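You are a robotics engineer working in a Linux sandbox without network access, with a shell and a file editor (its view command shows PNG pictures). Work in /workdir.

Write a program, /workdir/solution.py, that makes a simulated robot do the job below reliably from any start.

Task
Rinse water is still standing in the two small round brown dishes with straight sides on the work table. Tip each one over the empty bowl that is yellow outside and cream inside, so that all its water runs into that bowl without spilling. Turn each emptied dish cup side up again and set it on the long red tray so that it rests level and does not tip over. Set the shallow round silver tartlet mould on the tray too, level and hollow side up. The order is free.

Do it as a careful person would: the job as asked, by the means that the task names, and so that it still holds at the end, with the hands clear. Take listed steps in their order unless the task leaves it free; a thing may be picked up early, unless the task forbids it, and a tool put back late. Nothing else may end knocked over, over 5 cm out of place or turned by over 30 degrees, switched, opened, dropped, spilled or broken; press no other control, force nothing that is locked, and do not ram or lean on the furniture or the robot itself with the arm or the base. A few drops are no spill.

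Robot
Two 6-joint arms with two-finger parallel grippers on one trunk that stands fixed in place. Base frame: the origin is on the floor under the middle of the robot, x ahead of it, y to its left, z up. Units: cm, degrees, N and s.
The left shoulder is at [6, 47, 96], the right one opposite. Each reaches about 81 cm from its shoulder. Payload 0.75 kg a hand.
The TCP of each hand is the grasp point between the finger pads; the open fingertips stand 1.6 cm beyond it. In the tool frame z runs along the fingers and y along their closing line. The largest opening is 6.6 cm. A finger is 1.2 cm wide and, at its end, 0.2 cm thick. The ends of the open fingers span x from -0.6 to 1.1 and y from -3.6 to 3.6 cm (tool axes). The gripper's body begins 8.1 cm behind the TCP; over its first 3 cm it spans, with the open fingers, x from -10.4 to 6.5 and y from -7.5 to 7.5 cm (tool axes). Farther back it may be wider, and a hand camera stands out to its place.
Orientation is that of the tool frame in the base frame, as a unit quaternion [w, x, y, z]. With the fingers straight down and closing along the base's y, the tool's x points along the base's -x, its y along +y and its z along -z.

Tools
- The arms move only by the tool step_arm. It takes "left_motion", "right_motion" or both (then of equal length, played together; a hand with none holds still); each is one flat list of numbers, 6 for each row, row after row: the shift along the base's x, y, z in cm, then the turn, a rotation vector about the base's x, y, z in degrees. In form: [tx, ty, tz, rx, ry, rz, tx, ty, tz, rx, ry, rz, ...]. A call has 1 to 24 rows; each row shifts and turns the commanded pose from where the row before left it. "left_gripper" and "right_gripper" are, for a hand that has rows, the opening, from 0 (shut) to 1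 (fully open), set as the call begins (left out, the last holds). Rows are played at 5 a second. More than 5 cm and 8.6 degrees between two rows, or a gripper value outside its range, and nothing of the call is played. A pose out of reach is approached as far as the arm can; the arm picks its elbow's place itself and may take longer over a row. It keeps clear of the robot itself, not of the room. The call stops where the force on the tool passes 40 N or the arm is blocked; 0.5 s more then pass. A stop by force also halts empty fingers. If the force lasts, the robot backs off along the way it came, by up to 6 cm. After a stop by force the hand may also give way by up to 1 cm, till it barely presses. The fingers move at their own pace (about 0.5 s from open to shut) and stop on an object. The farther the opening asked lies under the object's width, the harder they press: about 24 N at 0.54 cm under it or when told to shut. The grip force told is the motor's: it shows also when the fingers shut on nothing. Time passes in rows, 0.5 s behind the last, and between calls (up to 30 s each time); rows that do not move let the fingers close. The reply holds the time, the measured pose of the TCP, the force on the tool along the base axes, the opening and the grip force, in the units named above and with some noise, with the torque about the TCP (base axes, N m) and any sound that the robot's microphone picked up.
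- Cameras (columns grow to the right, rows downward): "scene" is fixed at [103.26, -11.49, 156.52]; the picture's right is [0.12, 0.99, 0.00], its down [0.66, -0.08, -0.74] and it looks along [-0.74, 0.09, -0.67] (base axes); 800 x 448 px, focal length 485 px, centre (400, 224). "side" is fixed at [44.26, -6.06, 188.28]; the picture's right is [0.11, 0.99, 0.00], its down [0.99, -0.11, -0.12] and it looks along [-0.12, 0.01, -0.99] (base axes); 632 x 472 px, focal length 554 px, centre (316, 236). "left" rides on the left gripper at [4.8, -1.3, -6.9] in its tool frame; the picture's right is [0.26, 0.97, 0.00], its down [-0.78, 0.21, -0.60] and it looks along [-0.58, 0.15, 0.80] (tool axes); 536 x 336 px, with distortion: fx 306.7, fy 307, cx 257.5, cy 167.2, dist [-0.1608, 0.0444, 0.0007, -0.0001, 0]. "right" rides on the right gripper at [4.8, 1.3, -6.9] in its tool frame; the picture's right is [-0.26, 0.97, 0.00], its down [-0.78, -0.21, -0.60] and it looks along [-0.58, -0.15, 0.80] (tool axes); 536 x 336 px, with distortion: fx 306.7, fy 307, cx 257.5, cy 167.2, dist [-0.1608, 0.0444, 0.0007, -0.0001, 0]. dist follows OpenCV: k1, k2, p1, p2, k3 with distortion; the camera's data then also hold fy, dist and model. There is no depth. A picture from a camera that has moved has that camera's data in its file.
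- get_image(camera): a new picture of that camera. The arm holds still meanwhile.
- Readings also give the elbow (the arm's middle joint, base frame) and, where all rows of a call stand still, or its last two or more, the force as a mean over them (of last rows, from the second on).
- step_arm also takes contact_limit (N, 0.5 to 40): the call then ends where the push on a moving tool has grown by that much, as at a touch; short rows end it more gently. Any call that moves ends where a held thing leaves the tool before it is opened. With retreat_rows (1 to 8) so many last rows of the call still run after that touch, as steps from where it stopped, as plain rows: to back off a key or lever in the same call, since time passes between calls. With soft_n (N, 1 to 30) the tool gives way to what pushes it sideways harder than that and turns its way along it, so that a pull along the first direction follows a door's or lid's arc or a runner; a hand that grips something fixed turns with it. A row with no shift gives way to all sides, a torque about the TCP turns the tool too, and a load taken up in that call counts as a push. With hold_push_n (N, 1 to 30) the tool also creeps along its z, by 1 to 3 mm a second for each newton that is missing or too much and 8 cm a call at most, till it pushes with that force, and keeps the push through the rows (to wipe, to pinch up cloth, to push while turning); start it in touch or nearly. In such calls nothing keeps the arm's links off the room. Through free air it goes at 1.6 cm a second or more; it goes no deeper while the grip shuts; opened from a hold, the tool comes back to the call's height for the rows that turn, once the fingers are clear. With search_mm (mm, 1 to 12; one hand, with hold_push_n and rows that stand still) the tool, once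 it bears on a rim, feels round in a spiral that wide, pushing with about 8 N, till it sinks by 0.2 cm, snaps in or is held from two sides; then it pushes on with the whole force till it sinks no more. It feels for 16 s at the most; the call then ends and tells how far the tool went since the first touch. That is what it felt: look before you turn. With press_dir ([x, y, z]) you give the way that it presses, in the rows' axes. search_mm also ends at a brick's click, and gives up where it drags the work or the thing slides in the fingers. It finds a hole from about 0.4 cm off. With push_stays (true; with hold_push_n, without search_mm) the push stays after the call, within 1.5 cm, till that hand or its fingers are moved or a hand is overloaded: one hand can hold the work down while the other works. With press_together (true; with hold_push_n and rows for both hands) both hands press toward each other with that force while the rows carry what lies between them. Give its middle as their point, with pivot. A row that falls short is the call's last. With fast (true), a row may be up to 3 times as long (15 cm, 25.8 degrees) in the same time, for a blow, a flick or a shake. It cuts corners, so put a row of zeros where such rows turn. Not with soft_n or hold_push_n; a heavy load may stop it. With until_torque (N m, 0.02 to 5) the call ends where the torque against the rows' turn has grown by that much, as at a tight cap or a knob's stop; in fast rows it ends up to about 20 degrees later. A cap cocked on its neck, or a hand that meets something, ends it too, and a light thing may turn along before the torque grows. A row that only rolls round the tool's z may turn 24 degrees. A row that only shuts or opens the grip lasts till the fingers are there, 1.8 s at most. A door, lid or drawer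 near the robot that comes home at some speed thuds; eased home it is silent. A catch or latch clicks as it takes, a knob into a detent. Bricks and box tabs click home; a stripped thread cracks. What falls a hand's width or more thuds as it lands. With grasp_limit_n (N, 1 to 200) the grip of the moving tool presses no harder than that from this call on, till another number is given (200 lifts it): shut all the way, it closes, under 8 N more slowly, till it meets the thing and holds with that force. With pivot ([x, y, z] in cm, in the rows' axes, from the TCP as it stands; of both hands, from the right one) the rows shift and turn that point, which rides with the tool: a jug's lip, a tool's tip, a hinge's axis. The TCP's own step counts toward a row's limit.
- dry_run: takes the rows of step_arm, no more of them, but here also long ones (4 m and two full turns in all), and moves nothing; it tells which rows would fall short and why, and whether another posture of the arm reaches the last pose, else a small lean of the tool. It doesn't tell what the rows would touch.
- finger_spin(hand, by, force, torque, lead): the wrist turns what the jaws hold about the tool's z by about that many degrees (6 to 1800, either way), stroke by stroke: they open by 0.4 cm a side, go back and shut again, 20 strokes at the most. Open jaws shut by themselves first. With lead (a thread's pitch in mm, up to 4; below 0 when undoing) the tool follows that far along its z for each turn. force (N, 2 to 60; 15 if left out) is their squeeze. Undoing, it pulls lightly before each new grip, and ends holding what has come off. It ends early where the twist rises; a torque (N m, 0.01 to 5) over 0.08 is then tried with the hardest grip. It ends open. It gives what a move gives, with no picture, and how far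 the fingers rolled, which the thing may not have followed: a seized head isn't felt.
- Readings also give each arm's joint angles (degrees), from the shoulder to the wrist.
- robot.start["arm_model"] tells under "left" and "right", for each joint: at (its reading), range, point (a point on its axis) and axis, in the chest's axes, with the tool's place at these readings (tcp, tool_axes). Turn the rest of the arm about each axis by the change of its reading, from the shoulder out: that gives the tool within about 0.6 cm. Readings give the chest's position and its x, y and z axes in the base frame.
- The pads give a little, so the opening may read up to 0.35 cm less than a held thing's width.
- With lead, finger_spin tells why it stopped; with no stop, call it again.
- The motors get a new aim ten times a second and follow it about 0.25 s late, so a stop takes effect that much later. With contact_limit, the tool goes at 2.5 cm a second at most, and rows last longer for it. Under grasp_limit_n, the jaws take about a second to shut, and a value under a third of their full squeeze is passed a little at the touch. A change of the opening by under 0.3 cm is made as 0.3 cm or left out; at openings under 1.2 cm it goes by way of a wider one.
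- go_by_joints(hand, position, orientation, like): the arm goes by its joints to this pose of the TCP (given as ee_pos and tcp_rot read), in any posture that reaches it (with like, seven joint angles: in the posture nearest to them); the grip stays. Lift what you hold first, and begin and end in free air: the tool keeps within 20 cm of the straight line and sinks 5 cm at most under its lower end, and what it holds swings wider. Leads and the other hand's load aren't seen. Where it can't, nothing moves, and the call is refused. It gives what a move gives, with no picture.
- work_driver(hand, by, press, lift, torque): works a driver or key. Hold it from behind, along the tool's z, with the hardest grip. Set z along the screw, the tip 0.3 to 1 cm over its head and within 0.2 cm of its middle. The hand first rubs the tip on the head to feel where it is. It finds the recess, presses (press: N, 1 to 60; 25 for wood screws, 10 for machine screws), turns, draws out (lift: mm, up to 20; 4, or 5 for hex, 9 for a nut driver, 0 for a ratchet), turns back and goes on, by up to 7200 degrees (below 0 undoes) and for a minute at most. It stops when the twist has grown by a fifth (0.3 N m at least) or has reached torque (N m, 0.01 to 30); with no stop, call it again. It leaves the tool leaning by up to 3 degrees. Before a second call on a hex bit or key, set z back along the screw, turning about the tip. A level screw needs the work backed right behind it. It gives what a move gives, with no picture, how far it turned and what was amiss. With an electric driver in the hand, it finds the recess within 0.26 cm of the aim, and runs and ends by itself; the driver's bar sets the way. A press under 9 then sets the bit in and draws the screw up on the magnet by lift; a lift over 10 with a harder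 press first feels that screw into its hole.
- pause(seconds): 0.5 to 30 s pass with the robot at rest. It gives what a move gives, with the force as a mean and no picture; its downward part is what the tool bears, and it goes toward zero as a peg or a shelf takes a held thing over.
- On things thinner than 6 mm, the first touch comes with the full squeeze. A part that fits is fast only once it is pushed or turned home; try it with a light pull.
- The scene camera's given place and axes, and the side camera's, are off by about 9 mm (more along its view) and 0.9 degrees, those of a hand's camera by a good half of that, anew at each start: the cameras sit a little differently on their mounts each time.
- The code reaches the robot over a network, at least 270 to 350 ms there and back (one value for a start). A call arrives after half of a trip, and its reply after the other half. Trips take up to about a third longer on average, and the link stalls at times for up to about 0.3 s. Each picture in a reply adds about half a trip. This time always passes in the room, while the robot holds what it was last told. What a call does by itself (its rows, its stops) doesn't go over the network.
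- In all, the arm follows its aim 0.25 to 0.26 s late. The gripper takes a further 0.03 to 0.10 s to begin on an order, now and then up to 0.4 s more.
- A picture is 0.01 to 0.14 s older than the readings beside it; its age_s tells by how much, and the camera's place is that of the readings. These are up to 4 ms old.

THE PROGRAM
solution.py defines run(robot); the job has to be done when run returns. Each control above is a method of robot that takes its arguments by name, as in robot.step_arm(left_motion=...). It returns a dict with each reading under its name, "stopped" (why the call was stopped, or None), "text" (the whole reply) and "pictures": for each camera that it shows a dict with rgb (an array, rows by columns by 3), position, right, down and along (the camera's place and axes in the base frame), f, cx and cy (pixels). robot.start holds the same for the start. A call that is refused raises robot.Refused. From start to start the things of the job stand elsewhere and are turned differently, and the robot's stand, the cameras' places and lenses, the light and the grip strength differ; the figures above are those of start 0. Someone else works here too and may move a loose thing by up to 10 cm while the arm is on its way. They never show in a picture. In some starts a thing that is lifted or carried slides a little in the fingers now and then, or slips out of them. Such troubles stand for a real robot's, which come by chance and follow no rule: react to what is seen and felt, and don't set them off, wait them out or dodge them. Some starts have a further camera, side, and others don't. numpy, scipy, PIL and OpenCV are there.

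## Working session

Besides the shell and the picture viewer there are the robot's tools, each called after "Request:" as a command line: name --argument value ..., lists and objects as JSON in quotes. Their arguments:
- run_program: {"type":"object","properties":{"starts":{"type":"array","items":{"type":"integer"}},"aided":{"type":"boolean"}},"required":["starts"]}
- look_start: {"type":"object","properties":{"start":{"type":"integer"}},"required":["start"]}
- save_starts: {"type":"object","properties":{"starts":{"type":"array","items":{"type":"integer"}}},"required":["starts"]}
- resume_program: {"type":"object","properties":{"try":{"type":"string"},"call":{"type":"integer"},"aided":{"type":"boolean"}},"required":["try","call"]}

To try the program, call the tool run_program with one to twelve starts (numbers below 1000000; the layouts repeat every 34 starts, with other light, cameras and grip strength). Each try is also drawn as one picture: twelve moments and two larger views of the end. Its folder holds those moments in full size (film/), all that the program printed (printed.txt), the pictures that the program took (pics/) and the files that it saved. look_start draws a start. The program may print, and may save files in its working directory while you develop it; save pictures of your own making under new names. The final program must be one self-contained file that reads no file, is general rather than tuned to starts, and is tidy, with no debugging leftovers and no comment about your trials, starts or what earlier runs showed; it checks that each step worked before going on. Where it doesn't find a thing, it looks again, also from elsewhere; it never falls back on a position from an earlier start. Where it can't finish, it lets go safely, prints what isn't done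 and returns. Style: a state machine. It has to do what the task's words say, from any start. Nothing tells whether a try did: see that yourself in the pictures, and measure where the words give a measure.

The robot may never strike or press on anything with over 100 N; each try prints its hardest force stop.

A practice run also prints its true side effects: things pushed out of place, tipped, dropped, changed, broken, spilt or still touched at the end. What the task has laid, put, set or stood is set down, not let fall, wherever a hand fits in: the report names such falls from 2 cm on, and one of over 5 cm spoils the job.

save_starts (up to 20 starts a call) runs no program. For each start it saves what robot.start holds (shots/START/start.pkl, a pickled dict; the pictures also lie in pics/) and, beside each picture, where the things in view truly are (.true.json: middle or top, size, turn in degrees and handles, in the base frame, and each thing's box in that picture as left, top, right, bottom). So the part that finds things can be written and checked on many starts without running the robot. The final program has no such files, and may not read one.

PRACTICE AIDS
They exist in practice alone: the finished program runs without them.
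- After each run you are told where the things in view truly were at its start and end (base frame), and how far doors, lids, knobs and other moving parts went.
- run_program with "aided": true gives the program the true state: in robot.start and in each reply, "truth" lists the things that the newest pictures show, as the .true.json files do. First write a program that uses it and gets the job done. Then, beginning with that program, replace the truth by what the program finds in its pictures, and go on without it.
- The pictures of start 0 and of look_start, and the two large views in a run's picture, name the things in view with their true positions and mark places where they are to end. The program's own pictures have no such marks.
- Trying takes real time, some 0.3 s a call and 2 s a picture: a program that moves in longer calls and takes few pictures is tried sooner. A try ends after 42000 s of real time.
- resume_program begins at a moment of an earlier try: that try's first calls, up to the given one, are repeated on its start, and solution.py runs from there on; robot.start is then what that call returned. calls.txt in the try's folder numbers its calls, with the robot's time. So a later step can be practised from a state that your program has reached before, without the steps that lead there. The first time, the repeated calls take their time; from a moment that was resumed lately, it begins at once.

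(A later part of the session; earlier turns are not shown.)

```bash
cd /workdir && ls && wc -l src/* && cat src/a_head.py src/b_vision.py
```

```text
dev
pics
runs
shots
solution.py
src
start0
view
  164 src/a_head.py
  215 src/b_vision.py
  107 src/c_find.py
  237 src/d_arm.py
  416 src/e_job.py
 1139 total
"""Empty two dishes into a bowl and set them, with a tartlet mould, on a tray.

The fixed cameras find the things, a hand camera measures each one from close by,
and the hand pinches it at its rim. Lengths are in cm and angles in degrees.
"""
from dataclasses import dataclass, field
from functools import cached_property
from itertools import product

import cv2
import numpy as np
from scipy.ndimage import map_coordinates, maximum_filter
from scipy.spatial.transform import Rotation

UP = np.array([0.0, 0.0, 1.0])
FLAT = np.array([1.0, 1.0, 0.0])
TABLE_Z = 80.0
WORK_AREA = ((22.0, 80.0), (-72.0, 72.0))


@dataclass(frozen=True)
class Shape:
    """A round vessel: outer and inner radius of its rim, radius of its foot, height, and the edge match it needs."""
    name: str
    rim: float
    mouth: float
    foot: float
    height: float
    least_match: float


DISH = Shape("dish", 4.07, 3.74, 3.7, 4.2, 1.15)
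MOULD = Shape("mould", 4.55, 4.45, 3.35, 1.9, 1.25)
BOWL = Shape("bowl", 7.0, 6.6, 3.5, 6.1, 1.3)
TRAY_HALF = np.array([25.0, 9.5])
TRAY_RIM = 2.8
TRAY_FLOOR = 0.4

FINGER_OUTLINE = np.array([[1.26, 1.5, -1.0], [0.83, 0.05, 1.6], [-0.14, 0.0, 1.38], [-0.87, 0.1, -1.0]])
PAD_X = 0.35
TIP_Z = 1.6
FULL_GAP = 6.6
ROWS_PER_SECOND = 5
ROWS_PER_CALL = 24

WANTED = {BOWL: 1, DISH: 2, MOULD: 1}
PINCHES = {DISH: (4.0, 3.79, 1.3), MOULD: (27.0, 4.29, 0.1)}  # the wall's flare, the pads' radius and depth
LEANS = {DISH: (22.0, 32.0), MOULD: (0.0,)}
PICK_GAPS = {DISH: 3.0, MOULD: 2.2}
LOOK_DISTANCE = {DISH: 19.0, MOULD: 21.0, BOWL: 27.0}
STANDOFF = 4.0
FULL_TILT = 110.0
LIP_OVER_BOWL = ((0.0, 30.0, 60.0, 90.0, 110.0), (7.2, 5.2, 4.2, 4.2, 5.0))  # tilts, and the lip's height at each
YAWS = np.arange(-180.0, 180.0, 10.0)
IMPOSSIBLE = 100.0


# ---------------------------------------------------------------- geometry

def unit(v):
    return v / np.maximum(np.linalg.norm(v, axis=-1, keepdims=True), 1e-9)


def heading(degrees):
    a = np.radians(degrees)
    return np.stack([np.cos(a), np.sin(a), np.zeros_like(a)], -1)


def bearing(v):
    return np.degrees(np.arctan2(v[..., 1], v[..., 0]))


def wrap(degrees):
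    return (degrees + 180.0) % 360.0 - 180.0


def flat_distance(a, b):
    return np.linalg.norm((a - b)[..., :2], axis=-1)


def turn(rotation_vector):
    flat = Rotation.from_rotvec(np.reshape(rotation_vector, (-1, 3)), degrees=True).as_matrix()
    return flat.reshape(np.shape(rotation_vector) + (3,))


def turn_vector(matrix):
    return Rotation.from_matrix(matrix).as_rotvec(degrees=True)


def angle_between(a, b):
    return np.degrees(np.arccos(np.clip(np.sum(unit(a) * unit(b), -1), -1.0, 1.0)))


def shortest_turn(a, b):
    """The rotation that takes direction a to direction b."""
    return turn(unit(np.cross(a, b)) * angle_between(a, b))


def circle(count):
    return heading(np.arange(count) * 360.0 / count)


def maximise(score, guess, spread, rounds, samples=240):
    """Cross-entropy search; score rates a whole batch of parameter rows at once."""
    rng = np.random.default_rng(0)
    guess, spread = np.array(guess, float), np.array(spread, float)
    for _ in range(rounds):
        batch = guess + spread * rng.normal(size=(samples, len(guess)))
        batch[0] = guess
        elite = batch[np.argsort(-score(batch))[:samples // 12]]
        guess, spread = elite.mean(0), 0.3 * spread + 0.7 * elite.std(0)
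    return guess


@dataclass(frozen=True)
class Pose:
    """A position and a rotation matrix, or arrays of them."""
    p: np.ndarray
    r: np.ndarray = field(default_factory=lambda: np.eye(3))

    def __matmul__(self, other):
        return Pose(self.p + (self.r @ other.p[..., None])[..., 0], self.r @ other.r)

    def __getitem__(self, index):
        return Pose(self.p[index], np.broadcast_to(self.r, self.p.shape + (3,))[index])

    def inverse(self):
        return Pose(-self.r.T @ self.p, self.r.T)

    def apply(self, points):
        return points @ self.r.T + self.p

    def shifted(self, step):
        return Pose(self.p + step, self.r)

    @property
    def axis(self):
        return self.r[..., 2]

    @property
    def tilt(self):
        return float(angle_between(self.axis, UP))


FINGERS_DOWN = Pose(np.zeros(3), np.diag([-1.0, 1.0, -1.0]))


def upright(point, yaw):
    """Level poses at these points, with their x axes on these bearings."""
    yaw = np.asarray(yaw, float)
    return Pose(point + 0 * heading(yaw), turn(yaw[..., None] * UP))


def stack(poses):
    return Pose(np.array([pose.p for pose in poses]), np.array([pose.r for pose in poses]))


def between(a, b, count):
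    """Evenly spaced poses from just after a up to b."""
    shares = np.arange(1, count + 1) / count
    turns = turn(shares[:, None] * turn_vector(b.r @ a.r.T))
    return [Pose(a.p + s * (b.p - a.p), t @ a.r) for s, t in zip(shares, turns)]


# ---------------------------------------------------------------- pictures

def edge_field(lab, blur):
    """Colour edges as doubled-angle vectors whose length grows slowly with contrast."""
    smooth = cv2.GaussianBlur(lab, (0, 0), blur)
    gx, gy = (cv2.Sobel(smooth, -1, *order) * (blur / 8) for order in ((1, 0), (0, 1)))
    energy = (gx * gx + gy * gy).sum(-1)
    weight = np.log1p(np.sqrt(energy) / 0.6) / (energy + 1e-6)
    return (gx * gx - gy * gy).sum(-1) * weight, (2 * gx * gy).sum(-1) * weight


def sample(image, pixels):
    return map_coordinates(image, [pixels[..., 1], pixels[..., 0]], order=1, cval=0.0)


class View:
    """A picture with its camera model and a mask of the pixels that may be used."""

    def __init__(self, picture, offset=0.0):
        self.rgb = np.ascontiguousarray(picture["rgb"][..., :3])
        self.origin = np.array(picture["position"], float) + offset
        self.axes = np.array([picture["right"], picture["down"], picture["along"]], float)
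        self.focal = np.array([picture["f"], picture.get("fy", picture["f"])], float)
        self.centre = np.array([picture["cx"], picture["cy"]], float)
        self.dist = np.array(picture.get("dist", np.zeros(5)), float)
        self.usable = np.ones(self.rgb.shape[:2], np.float32)
        self.fields = {}

    @cached_property
    def lab(self):
        lab = cv2.cvtColor(self.rgb.astype(np.float32) / 255, cv2.COLOR_RGB2Lab)
        return lab * np.float32([1.0, 1.3, 1.3])

    def project(self, points):
        local = (points - self.origin) @ self.axes.T
        depth = np.maximum(local[..., 2], 1e-3)
        x, y = (np.clip(local[..., i] / depth, -4.0, 4.0) for i in (0, 1))
        k1, k2, p1, p2, k3 = self.dist
        r2 = x * x + y * y
        gain = 1 + r2 * (k1 + r2 * (k2 + r2 * k3))
        bent = [x * gain + 2 * p1 * x * y + p2 * (r2 + 2 * x * x), y * gain + 2 * p2 * x * y + p1 * (r2 + 2 * y * y)]
        return np.stack(bent, -1) * self.focal + self.centre

    def pixel_size(self, point):
        return np.linalg.norm(point - self.origin) / self.focal[0]

    def sees(self, points):
        return sample(self.usable, self.project(points)) > 0.5

    def colours(self, points):
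        """The colours of those points that are in the picture."""
        pixels = self.project(points[self.sees(points)])
        return np.stack([sample(self.rgb[..., i].astype(np.float32), pixels) for i in range(3)], -1)

    def edges(self, blur):
        blur = round(max(blur, 0.7), 1)
        if blur not in self.fields:
            self.fields[blur] = [part * self.usable for part in edge_field(self.lab, blur)]
        return self.fields[blur]

    def mask_fingers(self, tool, gap):
        for side in (-1, 1):
            outer, front, back, inner = self.project(tool.apply(finger_outline(side, gap)))
            wedge = [front + 12 * (outer - front), front, back, back + 12 * (inner - back)]
            cv2.fillPoly(self.usable, [np.int32(wedge)], 0.0)
        self.usable = cv2.erode(self.usable, np.ones((9, 9)))

    def top_view(self, height, cell):
        """The picture redrawn on a level plane: its points, their colours and which are seen."""
        (x0, x1), (y0, y1) = WORK_AREA
        x, y = np.meshgrid(np.arange(x0, x1, cell), np.arange(y0, y1, cell))
        points = np.stack([x, y, np.full_like(x, height)], -1)
        pixels = self.project(points).astype(np.float32)
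        blur = 0.3 * cell * self.focal[0] / (1.4 * abs(self.origin[2] - height) + 1.0)
        lab = cv2.GaussianBlur(self.lab, (0, 0), max(blur, 0.3))
        plan = cv2.remap(lab, pixels, None, cv2.INTER_LINEAR, borderMode=cv2.BORDER_REPLICATE)
        return points, plan, cv2.remap(self.usable, pixels, None, cv2.INTER_NEAREST)


def finger_outline(side, gap):
    return (FINGER_OUTLINE + [0.0, gap / 2, 0.0]) * [1.0, side, 1.0]


def mount_error(view, tool, gap):
    """How far a hand camera sits from its stated place (tool axes), and how well the fingertips match."""
    points, tangents = [], []
    for side in (-1, 1):
        outline = finger_outline(side, gap)
        for a, b, count in zip(outline, outline[1:], (14, 6, 14)):
            points.append(a + (b - a) * ((np.arange(count) + 0.5) / count)[:, None])
            tangents.append(np.tile(side * (b - a), (count, 1)))
    points, tangents = np.vstack(points), np.vstack(tangents)
    along = unit(view.project(tool.apply(points + 0.01 * tangents)) - view.project(tool.apply(points)))
    outward = along[:, ::-1] * [-1.0, 1.0]
    brightness = np.log(view.rgb.max(-1).astype(np.float32) + 15)
    error = np.zeros(3)
    for blur, spread in ((5.0, 0.55), (2.0, 0.2), (1.0, 0.06)):
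        smooth = cv2.GaussianBlur(brightness, (0, 0), blur)

        def contrast(errors):
            pixels = view.project(tool.apply(points - errors[:, None]))
            step = sample(smooth, pixels + 1.2 * blur * outward) - sample(smooth, pixels - 1.2 * blur * outward)
            return np.tanh(step / 0.5).mean(-1)

        error = maximise(contrast, error, [spread] * 3, 5, 360)
    return error, float(contrast(error[None])[0])


# ---------------------------------------------------------------- finding things

def inside_visible(shape, points, eye):
    """Which points inside a vessel show through its mouth (vessel frame, origin in the rim's middle)."""
    share = -points[:, 2:] / np.maximum(eye[2] - points[:, 2:], 1e-6)
    return flat_distance(points + share * (eye - points), np.zeros(3)) < shape.mouth - 0.1


def outline(shape, eye):
    """Points, tangents and weights of the edges that a vessel shows to an eye (vessel frame)."""
    radial = circle(72)
    tangent = np.cross(UP, radial)
    foot = shape.foot * radial - (shape.height - 0.1) * UP
    parts = [(shape.rim * radial, tangent, 1.0)]
    if shape is MOULD:
        shown = inside_visible(shape, foot, eye)
        parts.append((foot[shown], tangent[shown], 0.8))
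    else:
        parts.append((shape.mouth * radial, tangent, 1.0))
    if shape is DISH:
        wall = shape.rim * radial - foot
        facing = np.sum(np.cross(tangent, wall) * (eye - foot), -1) > 0
        parts.append((foot[facing], tangent[facing], 0.6))
        for i in np.flatnonzero(facing != np.roll(facing, 1)):
            parts.append((foot[i] + np.linspace(0.1, 0.9, 10)[:, None] * wall[i], np.tile(unit(wall[i]), (10, 1)), 1.0))
    return (np.vstack([p for p, _, _ in parts]), np.vstack([t for _, t, _ in parts]),
            np.concatenate([np.full(len(p), w) for p, _, w in parts]))


def edge_matcher(view, shape, pose, blur):
    """A function that rates shifts and tilts of a vessel's pose by the edges under its outline."""
    points, tangents, weights = outline(shape, pose.inverse().apply(view.origin))
    spokes, tangents = points @ pose.r.T, tangents @ pose.r.T
    along = view.project(pose.p + spokes + 0.01 * tangents) - view.project(pose.p + spokes)
    doubled = 2 * np.arctan2(along[:, 1], along[:, 0])
    first, second = view.edges(blur / view.pixel_size(pose.p))
    weights = weights / max(weights[view.sees(pose.p + spokes)].sum(), 0.4 * weights.sum())

    def match(shifts, tilts):
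        pixels = view.project(pose.p + shifts[:, None] + spokes + np.cross(np.radians(tilts)[:, None], spokes))
        return -(sample(first, pixels) * np.cos(doubled) + sample(second, pixels) * np.sin(doubled)) @ weights

    return match


def fit_pose(view, shape, pose, reach, tilt=0.0, rise=0.0):
    """Move a vessel's pose till its outline lies on the picture's edges; returns the pose and its match.

    reach is the doubt across the picture, tilt that of its axis and rise that of its height.
    """
    ray = unit(pose.p - view.origin)
    basis = np.array([[1.0, 0.0, 0.0], [0.0, 1.0, 0.0], ray])
    if rise:
        basis[0] = unit(np.cross(ray, view.axes[1]))
        basis[1] = np.cross(ray, basis[0])
    doubt = np.array([reach, reach, rise, tilt, tilt])
    total = np.zeros(5)
    for blur, share in ((0.22, 1.0), (0.11, 0.45), (0.06, 0.15)):
        match = edge_matcher(view, shape, pose, blur)
        hinges = pose.r.T[:2]

        def score(rows):
            strain = ((total + rows) / np.maximum(doubt, 1e-6)) ** 2
            return match(rows[:, :3] @ basis, rows[:, 3:] @ hinges) - 0.01 * strain.sum(-1)

        step = maximise(score, np.zeros(5), doubt * share, 6 if rise else 3, 300 if rise else 96)
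        total += step
        pose = Pose(pose.p + step[:3] @ basis, turn(step[3:] @ hinges) @ pose.r)
    return pose, float(edge_matcher(view, shape, pose, 0.1)(np.zeros((1, 3)), np.zeros((1, 3)))[0])


def ring_peaks(view, shape, height, count):
    """The middles of the clearest circles of a vessel's size on a level plane."""
    cell = 0.25
    points, plan, seen = view.top_view(height, cell)
    first, second = (part * seen for part in edge_field(plan, 1.0))
    half = int(shape.rim / cell) + 4
    x, y = np.meshgrid(*[np.arange(-half, half + 1) * cell] * 2)
    ring = np.exp(-((np.hypot(x, y) - (shape.rim + shape.mouth) / 2) / 0.25) ** 2)
    ring, doubled = ring / ring.sum(), 2 * np.arctan2(y, x)
    response = sum(cv2.filter2D(part, -1, np.float32(ring * wave(doubled)), borderType=cv2.BORDER_CONSTANT)
                   for part, wave in ((first, np.cos), (second, np.sin)))
    peaks = (response == maximum_filter(response, 11)) & (response > 0.3)
    return points[peaks][np.argsort(-response[peaks])[:count]]


def tones(colours):
    """Brightness, redness (log R/G) and yellowness (log G/B) of RGB colours."""
    logs = np.log(colours + 6.0)
    return np.stack([logs.mean(-1), logs[:, 0] - logs[:, 1], logs[:, 1] - logs[:, 2]], -1)


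def patches(view, shape, pose):
    """Tones seen on a vessel's inner wall, its floor, its rim and its outer wall."""
    eye = pose.inverse().apply(view.origin)
    radial = circle(36)
    slope = (shape.rim - shape.foot) / shape.height
    depths = (0.5, 0.9, 1.3)
    wall = np.vstack([(shape.mouth - slope * d - 0.05) * radial - d * UP for d in depths])
    floor = np.vstack([k * shape.foot * radial - 0.8 * shape.height * UP for k in (0.2, 0.45, 0.7, 0.85)])
    outer = np.vstack([(shape.rim - slope * d) * radial - d * UP for d in np.array([0.2, 0.35, 0.5]) * shape.height])
    facing = np.sum(unit(np.tile(radial - slope * UP, (3, 1))) * unit(eye - outer), -1) > 0.2
    parts = {"wall": wall[inside_visible(shape, wall, eye)], "floor": floor[inside_visible(shape, floor, eye)],
             "rim": (shape.rim + shape.mouth) / 2 * radial, "outer": outer[facing]}
    return {name: tones(view.colours(pose.apply(points))) for name, points in parts.items()}
```

```bash
cd /workdir && cat src/c_find.py src/d_arm.py
```

```text
def table_tone(view):
    points, _, seen = view.top_view(TABLE_Z, 1.0)
    found = tones(view.colours(points[seen > 0]))
    wood = found[(found[:, 1] > 0.22) & (found[:, 1] < 0.8) & (found[:, 2] > 0.15)]
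    return np.median(wood if len(wood) > 20 else found, 0) if len(found) else np.zeros(3)


def has_colours_of(view, shape, pose, table):
    """Whether the vessel at this pose has the colours that the task names, judged against the table's."""
    seen = {name: tone - table for name, tone in patches(view, shape, pose).items()}
    inside = np.vstack([seen["wall"], seen["floor"]])
    if len(seen["wall"]) < 8 or view.sees(pose.apply(shape.rim * circle(36))).mean() < 0.55:
        return False
    if shape is BOWL:
        cream = (inside[:, 0] > 0.1) & (inside[:, 1] < 0.0)
        yellow = len(seen["outer"]) < 12 or np.percentile(seen["outer"][:, 2], 70) > 0.1
        return cream.mean() > 0.5 and (inside[:, 1] > 0.3).mean() < 0.04 and yellow
    if ((inside[:, 1] - inside[:, 2] > 0.6) & (inside[:, 0] > -0.6)).mean() > 0.25:
        return False
    if shape is MOULD:
        return (seen["wall"][:, 1] < -0.08).mean() > 0.3 and -0.8 < np.median(seen["wall"][:, 0]) < 0.4
    body = np.vstack([seen["wall"], seen["rim"], seen["outer"]])
    return ((body[:, 1] > -0.06) & (body[:, 0] < 0.3)).mean() > 0.55 and np.median(body[:, 0]) < 0.05


@dataclass(eq=False)
class Sighting:
    shape: Shape
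    pose: Pose
    match: float


def distinct(sightings):
    """The sightings, clearest first, without those that overlap a clearer one."""
    kept = []
    for one in sorted(sightings, key=lambda s: -s.match):
        if all(flat_distance(one.pose.p, k.pose.p) > 0.8 * (one.shape.rim + k.shape.rim) for k in kept):
            kept.append(one)
    return kept


def find_vessels(view, shapes=(BOWL, MOULD, DISH), close=False):
    """The upright vessels in a picture, clearest first. From close by, their height and lean are fitted too."""
    table = table_tone(view)
    found = []
    for shape in shapes:
        for middle in ring_peaks(view, shape, TABLE_Z + shape.height, 10 if shape is DISH else 5):
            doubts = (0.6, 3.5, 1.3) if close else (0.5,)
            pose, match = fit_pose(view, shape, Pose(middle), *doubts)
            if match > shape.least_match and has_colours_of(view, shape, pose, table):
                found.append(Sighting(shape, pose, match))
    return distinct(found)


def find_tray(view):
    """The pose of the long red tray (origin on the table, x along it), or None."""
    logs = np.log(cv2.GaussianBlur(view.rgb, (0, 0), 0.8).astype(np.float32) + 6)
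    red = np.clip((logs[..., 0] - 2 * logs[..., 1] + logs[..., 2] - 0.3) / 0.5, 0, 1) * view.usable
    points = view.top_view(TABLE_Z + TRAY_RIM / 2, 1.0)[0]
    plan = sample(red, view.project(points))
    x, y = np.meshgrid(*[np.arange(-31.0, 32.0)] * 2)
    best = (-np.inf, None)
    for yaw in np.arange(0.0, 180.0, 6.0):
        along, across = heading(yaw), heading(yaw + 90)
        beyond = np.maximum(abs(x * along[0] + y * along[1]) - TRAY_HALF[0],
                            abs(x * across[0] + y * across[1]) - TRAY_HALF[1])
        kernel = np.float32((beyond < 0) - 0.7 * ((beyond > 1) & (beyond < 4))) / (beyond < 0).sum()
        cover = cv2.filter2D(plan, -1, kernel, borderType=cv2.BORDER_CONSTANT)
        peak = np.unravel_index(cover.argmax(), cover.shape)
        if cover[peak] > best[0]:
            best = (cover[peak], [*points[peak][:2], yaw])
    if best[0] < 0.35:
        return None

    def placed(row):
        return Pose(np.array([row[0], row[1], TABLE_Z]), turn(row[2] * UP))

    eye = placed(best[1]).inverse().apply(view.origin)
    border, outward = [], []
    for axis, sign in product((0, 1), (-1, 1)):
        normal, run = sign * np.eye(3)[axis], np.eye(3)[1 - axis]
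        top, foot = TRAY_HALF[axis] * normal + TRAY_RIM * UP, (TRAY_HALF[axis] - 0.9) * normal
        shows_foot = np.dot(np.cross(np.cross(UP, normal), top - foot), eye - foot) > 0
        for s in np.linspace(-1, 1, 10 + 10 * axis) * (TRAY_HALF[1 - axis] - 3):
            border.append((foot if shows_foot else top) + s * run)
            outward.append(normal)
    border, outward = np.array(border), np.array(outward)
    row = best[1]
    for band, spread in ((1.5, 1.0), (0.5, 0.3)):
        def contrast(rows):
            turns = turn(rows[:, 2:] * UP).transpose(0, 2, 1)
            origins = np.c_[rows[:, :2], np.full(len(rows), TABLE_Z)][:, None]
            return sum(-np.sign(k) * sample(red, view.project((border + k * band * outward) @ turns + origins))
                       for k in (-1.0, -0.3, 0.3, 1.0)).mean(-1)

        row = maximise(contrast, row, np.array([1.2, 1.2, 2.5]) * spread, 5)
    return placed(row)


def holds_water(view, pose):
    """Water shows as a grey sheet over a dish's brown floor."""
    seen = patches(view, DISH, pose)
    if len(seen["floor"]) < 10 or len(seen["wall"]) < 10:
        return None
    return bool((seen["floor"][:, 1:].sum(-1) < 0.55 * np.median(seen["wall"][:, 1:].sum(-1))).mean() > 0.5)


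# ---------------------------------------------------------------- the arms

class Halted(Exception):
    """A move was stopped, or a step did not have the result it should."""


def burden(value, easy, limit):
    """A cost that begins at the easy value and becomes prohibitive at the limit."""
    share = np.maximum((value - easy) / (limit - easy), 0.0)
    return share ** 2 + IMPOSSIBLE * (share > 1)


class Arm:
    """One arm: its readings, its last command, and what is known of its errors."""

    def __init__(self, robot, side):
        self.robot, self.side = robot, side
        model = robot.start["arm_model"][side]
        shoulder, elbow, wrist = (np.array(model["point"][i]) for i in (1, 3, 5))
        self.shoulder = robot.start["chest position"] + shoulder @ np.array(robot.start["chest axes"])
        self.upper, self.fore = np.linalg.norm(elbow - shoulder), np.linalg.norm(wrist - elbow)
        self.hand = np.linalg.norm(model["tcp"] - wrist)
        self.skew = np.eye(3)
        self.mount, self.mount_match = np.zeros(3), 0.0
        self.read(robot.start)
        self.command = self.reading
        picture = robot.start["pictures"][side]
        self.lens = self.reading.inverse().apply(np.array(picture["position"]))
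        self.gaze = unit(np.array(picture["along"]) - 0.17 * np.array(picture["down"])) @ self.reading.r

    def read(self, reply):
        w, x, y, z = reply[f"{self.side}_tcp_rot"]
        self.reading = Pose(np.array(reply[f"{self.side}_ee_pos"], float), Rotation.from_quat([x, y, z, w]).as_matrix())
        self.gap = reply[f"{self.side}_finger_gap"]
        self.force = np.array(reply[f"{self.side}_wrist_force"], float)

    @property
    def tool(self):
        """Where the tool is believed to be: the reading, less the lean that the hand camera has shown."""
        return Pose(self.reading.p, self.reading.r @ self.skew)

    @property
    def aim(self):
        return Pose(self.command.p, self.command.r @ self.skew)

    @property
    def home(self):
        """A pose beside the table's work area, out of the cameras' and the other arm's way."""
        yaw = 45.0 * np.sign(self.shoulder[1])
        return upright(self.shoulder + 25 * heading(yaw) + 12 * UP, yaw) @ FINGERS_DOWN

    def strain(self, poses):
        """How near tool poses bring the arm to its reach, its joint stops and a straight wrist."""
        z = poses.axis
        span = poses.p - self.hand * z - self.shoulder
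        length, out = np.linalg.norm(span, axis=-1), unit(span * FLAT)
        upper, fore = self.upper, self.fore
        slope = angle_between(span, UP)
        at_shoulder, at_wrist = (np.degrees(np.arccos(np.clip((a * a + length ** 2 - b * b) / (2 * a * length), -1, 1)))
                                 for a, b in ((upper, fore), (fore, upper)))
        pitch = np.radians(slope + at_wrist)[..., None]
        forearm = np.sin(pitch) * out + np.cos(pitch) * UP
        hinge = unit(np.cross(forearm, z))
        bend = angle_between(forearm, z)
        return (burden(length, upper + fore - 5.5, upper + fore - 1.0) + burden(flat_distance(span, 0 * UP), 21.0, 15.0)
                + burden(slope - at_shoulder, 70.0, 79.0) + burden(bend, 28.0, 14.0) + burden(bend, 110.0, 122.0)
                + burden(angle_between(hinge, np.cross(UP, out)), 100.0, 160.0)
                + burden(angle_between(hinge, poses.r[..., 1]), 100.0, 160.0) + burden(abs(bearing(out)), 90.0, 120.0))

    def follow(self, waypoints, speed=16.0, turn_speed=36.0, gap=None, rest=0):
        """Take the tool through the waypoints in straight lines, then hold still for some rows."""
        poses = [self.command]
        for waypoint in waypoints:
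            goal = Pose(waypoint.p, waypoint.r @ self.skew.T)
            seconds = max(np.linalg.norm(goal.p - poses[-1].p) / speed,
                          np.linalg.norm(turn_vector(goal.r @ poses[-1].r.T)) / turn_speed)
            poses += between(poses[-1], goal, max(1, int(np.ceil(seconds * ROWS_PER_SECOND - 1e-6))))
        poses += [poses[-1]] * rest
        for first in range(0, len(poses) - 1, ROWS_PER_CALL):
            part = poses[first:first + ROWS_PER_CALL + 1]
            rows = [np.r_[b.p - a.p, turn_vector(b.r @ a.r.T)] for a, b in zip(part, part[1:])]
            order = {f"{self.side}_motion": np.ravel(rows).tolist()}
            if gap is not None:
                order[f"{self.side}_gripper"] = gap / FULL_GAP
            reply = self.robot.step_arm(**order)
            self.read(reply)
            self.command = part[-1]
            short = "out of reach" in reply["text"] or np.linalg.norm(self.reading.p - self.command.p) > 5.0
            if reply["stopped"] or short:
                self.command = self.reading
                raise Halted(reply["stopped"] or f"the {self.side} arm fell short of its aim")

    def nudge(self, step, speed=5.0, rest=1):
        self.follow([self.aim.shifted(step)], speed, rest=rest)

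    def settle(self, point, tolerance, tries=2):
        """Make up for the sag and friction that leave the tool off its aim."""
        for _ in range(tries):
            if np.linalg.norm(point - self.tool.p) > tolerance:
                self.nudge(point - self.tool.p, rest=2)

    def set_gap(self, gap):
        self.follow([], gap=gap, rest=5)

    def look(self):
        """A picture from the hand camera, with the camera's place corrected and the fingers masked."""
        picture = self.robot.get_image(camera=self.side)["pictures"][self.side]
        if self.gap > FULL_GAP - 0.2 and self.mount_match < 0.6:
            error, match = mount_error(View(picture), self.reading, self.gap)
            if match > max(self.mount_match, 0.4):
                self.mount, self.mount_match = error, match
        view = View(picture, self.reading.r @ self.mount)
        correction = self.tool @ self.reading.inverse()
        view.origin, view.axes = correction.apply(view.origin), view.axes @ correction.r.T
        view.mask_fingers(self.tool, self.gap)
        return view

    def viewpoint(self, rotation, point, distance):
        """The tool pose with this rotation from which the point shows between the open fingers."""
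        return Pose(point - rotation @ (self.lens + distance * self.gaze), rotation)


# ---------------------------------------------------------------- planning

def hand_points(gap):
    """Points on the outside of the fingers, the rail, the camera brackets and the wrist (tool frame)."""
    fingers = [(x, side * (gap / 2 + thick), z) for x in (-0.7, 1.2) for side in (-1, 1)
               for thick, z in ((0.1, TIP_Z), (1.5, -1.0), (3.0, -3.5))]
    body = [*product((-3, 3), (-7.5, -3.5, 0, 3.5, 7.5), (-8.1, -11.1)), *product((-10.4, -6.5), (-3, 3), (-8.1, -12)),
            *product((6.5,), (-3, 3), (-5.6, -9)), *product((-4.5, 4.5), (-4.5, 4.5), (-16, -22))]
    return np.array(fingers + body, float)


def hull_points(shape):
    return np.vstack([shape.rim * circle(12), shape.foot * circle(12) - shape.height * UP, [-shape.height * UP]])


def beyond_tray(tray, points):
    """How far points lie outside the tray's rim, seen from above (negative inside it)."""
    return (abs(tray.inverse().apply(points)[..., :2]) - TRAY_HALF).max(-1)


def clearance(poses, points, things, tray):
    """The least distance from points that ride with the poses to the things and the tray's rim."""
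    placed = np.einsum("...ij,kj->...ki", poses.r, points) + poses.p[..., None, :]
    gaps = [np.maximum(abs(beyond_tray(tray, placed) + 0.6) - 0.6, placed[..., 2] - TABLE_Z - TRAY_RIM)]
    gaps += [np.maximum(flat_distance(placed, t.centre) - t.shape.rim, placed[..., 2] - t.centre[2]) for t in things]
    return np.min(gaps, axis=(0, -1))


def rim_grip(shape, side, lean):
    """The tool's pose, in a vessel's frame, that pinches its wall on the +x side.

    The fingers follow the wall's flare and lean along it; side tells which finger is outside.
    """
    flare, radius, depth = PINCHES[shape]
    rotation = turn([0.0, flare, 0.0]) @ turn(-90.0 * side * UP) @ FINGERS_DOWN.r @ turn([0.0, -lean, 0.0])
    return Pose(np.array([radius, 0.0, -depth]) - rotation @ [PAD_X, 0.0, 0.3], rotation)


def pouring(bowl, yaw, tilt):
    """A dish's pose when it is tipped away from the fingers with its lip over the bowl's middle."""
    lip = upright(bowl + np.interp(tilt, *LIP_OVER_BOWL) * UP, yaw) @ Pose(np.array([0.5, 0.0, 0.0]))
    return lip @ Pose(np.zeros(3), turn([0.0, -tilt, 0.0])) @ Pose(np.array([DISH.rim, 0.0, 0.0]))


class Planner:
    """Rates the ways in which one arm can take, tip and set down one thing among the others."""

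    def __init__(self, arm, thing, scene):
        self.arm, self.thing, self.scene = arm, thing, scene
        self.others = [t for t in scene.things if t is not thing]

    def effort(self, tools, gap, others=None):
        room = clearance(tools, hand_points(gap), self.others if others is None else others, self.scene.tray)
        return self.arm.strain(tools) + np.minimum(burden(room, 2.2, 0.0), 10 - 5 * np.minimum(room, 0))

    def overhang(self, tools):
        """A mild cost for a wrist that leans away from its shoulder, toward the rest of the table."""
        return (angle_between(tools.axis * FLAT, (tools.p - self.arm.shoulder) * FLAT) / 90.0) ** 2

    def pick(self, grip):
        """The cost and the bearing of the best place on the rim to take the thing by."""
        tools = upright(self.thing.centre, YAWS) @ grip
        gap = PICK_GAPS[self.thing.shape]
        sight = self.arm.viewpoint(tools.r, self.thing.centre, LOOK_DISTANCE[self.thing.shape])
        cost = (self.effort(tools, gap) + self.effort(tools.shifted(-STANDOFF * tools.axis), gap)
                + self.effort(sight, FULL_GAP) + self.overhang(tools))
        return cost.min(), YAWS[cost.argmin()]

    def pour(self, grip):
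        """The cost and the bearing of the best way to tip the dish over the bowl."""
        bowl = self.scene.bowl
        others = [t for t in self.others if t is not bowl]
        path = [pouring(bowl.centre, YAWS, tilt) @ grip for tilt in np.linspace(0.0, FULL_TILT, 8)]
        cost = np.max([self.effort(tools, 0.7, others) for tools in path], 0) + self.overhang(path[0])
        cost += burden(np.min([tools.p[:, 0] - self.arm.hand * tools.axis[:, 0] for tools in path], 0), 24.0, 0.0) * 4
        return cost.min(), YAWS[cost.argmin()]

    def place(self, grip):
        """The cost and the pose of the best free place on the tray."""
        shape, tray = self.thing.shape, self.scene.tray
        end = TRAY_HALF[0] - shape.rim - 3.0
        spots = np.array([(u, v, TRAY_FLOOR + shape.height) for u in np.linspace(-end, end, 25) for v in (-1.5, 0, 1.5)])
        liked = np.sign(tray.inverse().apply(self.arm.shoulder)[0]) * (end if shape is MOULD else 6.5)
        cost = 0.06 * abs(spots[:, 0] - liked) + 0.25 * abs(spots[:, 1])
        spots = tray.apply(spots)
        for other in self.others:
            cost += burden(flat_distance(spots, other.centre) - shape.rim - other.shape.rim, 3.5, 1.5)
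        poses = upright(spots[:, None], YAWS)
        tools = poses @ grip
        cost = (cost[:, None] + self.effort(tools, PICK_GAPS[shape]) + self.arm.strain(tools.shifted(5 * UP))
                + self.overhang(tools))
        return cost.min(), poses[np.unravel_index(cost.argmin(), cost.shape)]

    def route(self, goal, grip=None):
        """Waypoints up, across and down to a tool pose, no higher than the things on the way need."""
        start = self.arm.aim
        points = hand_points(self.arm.gap)
        if grip is None:
            lowest = max(min(start.p[2], goal.p[2]), TABLE_Z + 12.0)
        else:
            points = np.vstack([points, grip.inverse().apply(hull_points(self.thing.shape))])
            lowest = max(goal.p[2], TABLE_Z + self.thing.shape.height + 2.0)
        best = (np.inf, None)
        for rise, detour in product((0.0, 1.0, 2.0, 3.0, 4.0, 5.5, 7.0, 10.0, 14.0), (0.0, 180.0)):
            first, last = (end.shifted(max(lowest + rise - end.p[2], 0.0) * UP) for end in (start, goal))
            middle = between(first, last, 2)[0]
            middle = Pose(middle.p, turn(detour * UP) @ middle.r)
            path = stack([first, *between(first, middle, 12), *between(middle, last, 12)])
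            room = clearance(path, points, self.others, self.scene.tray).min()
            cost = 0.3 * self.arm.strain(path)[1:].max() + 3 * burden(room, 2.4, 0.8) + 0.1 * rise + detour / 60
            if cost < best[0]:
                best = (cost, [first, middle, last, goal])
        return best[1]
```

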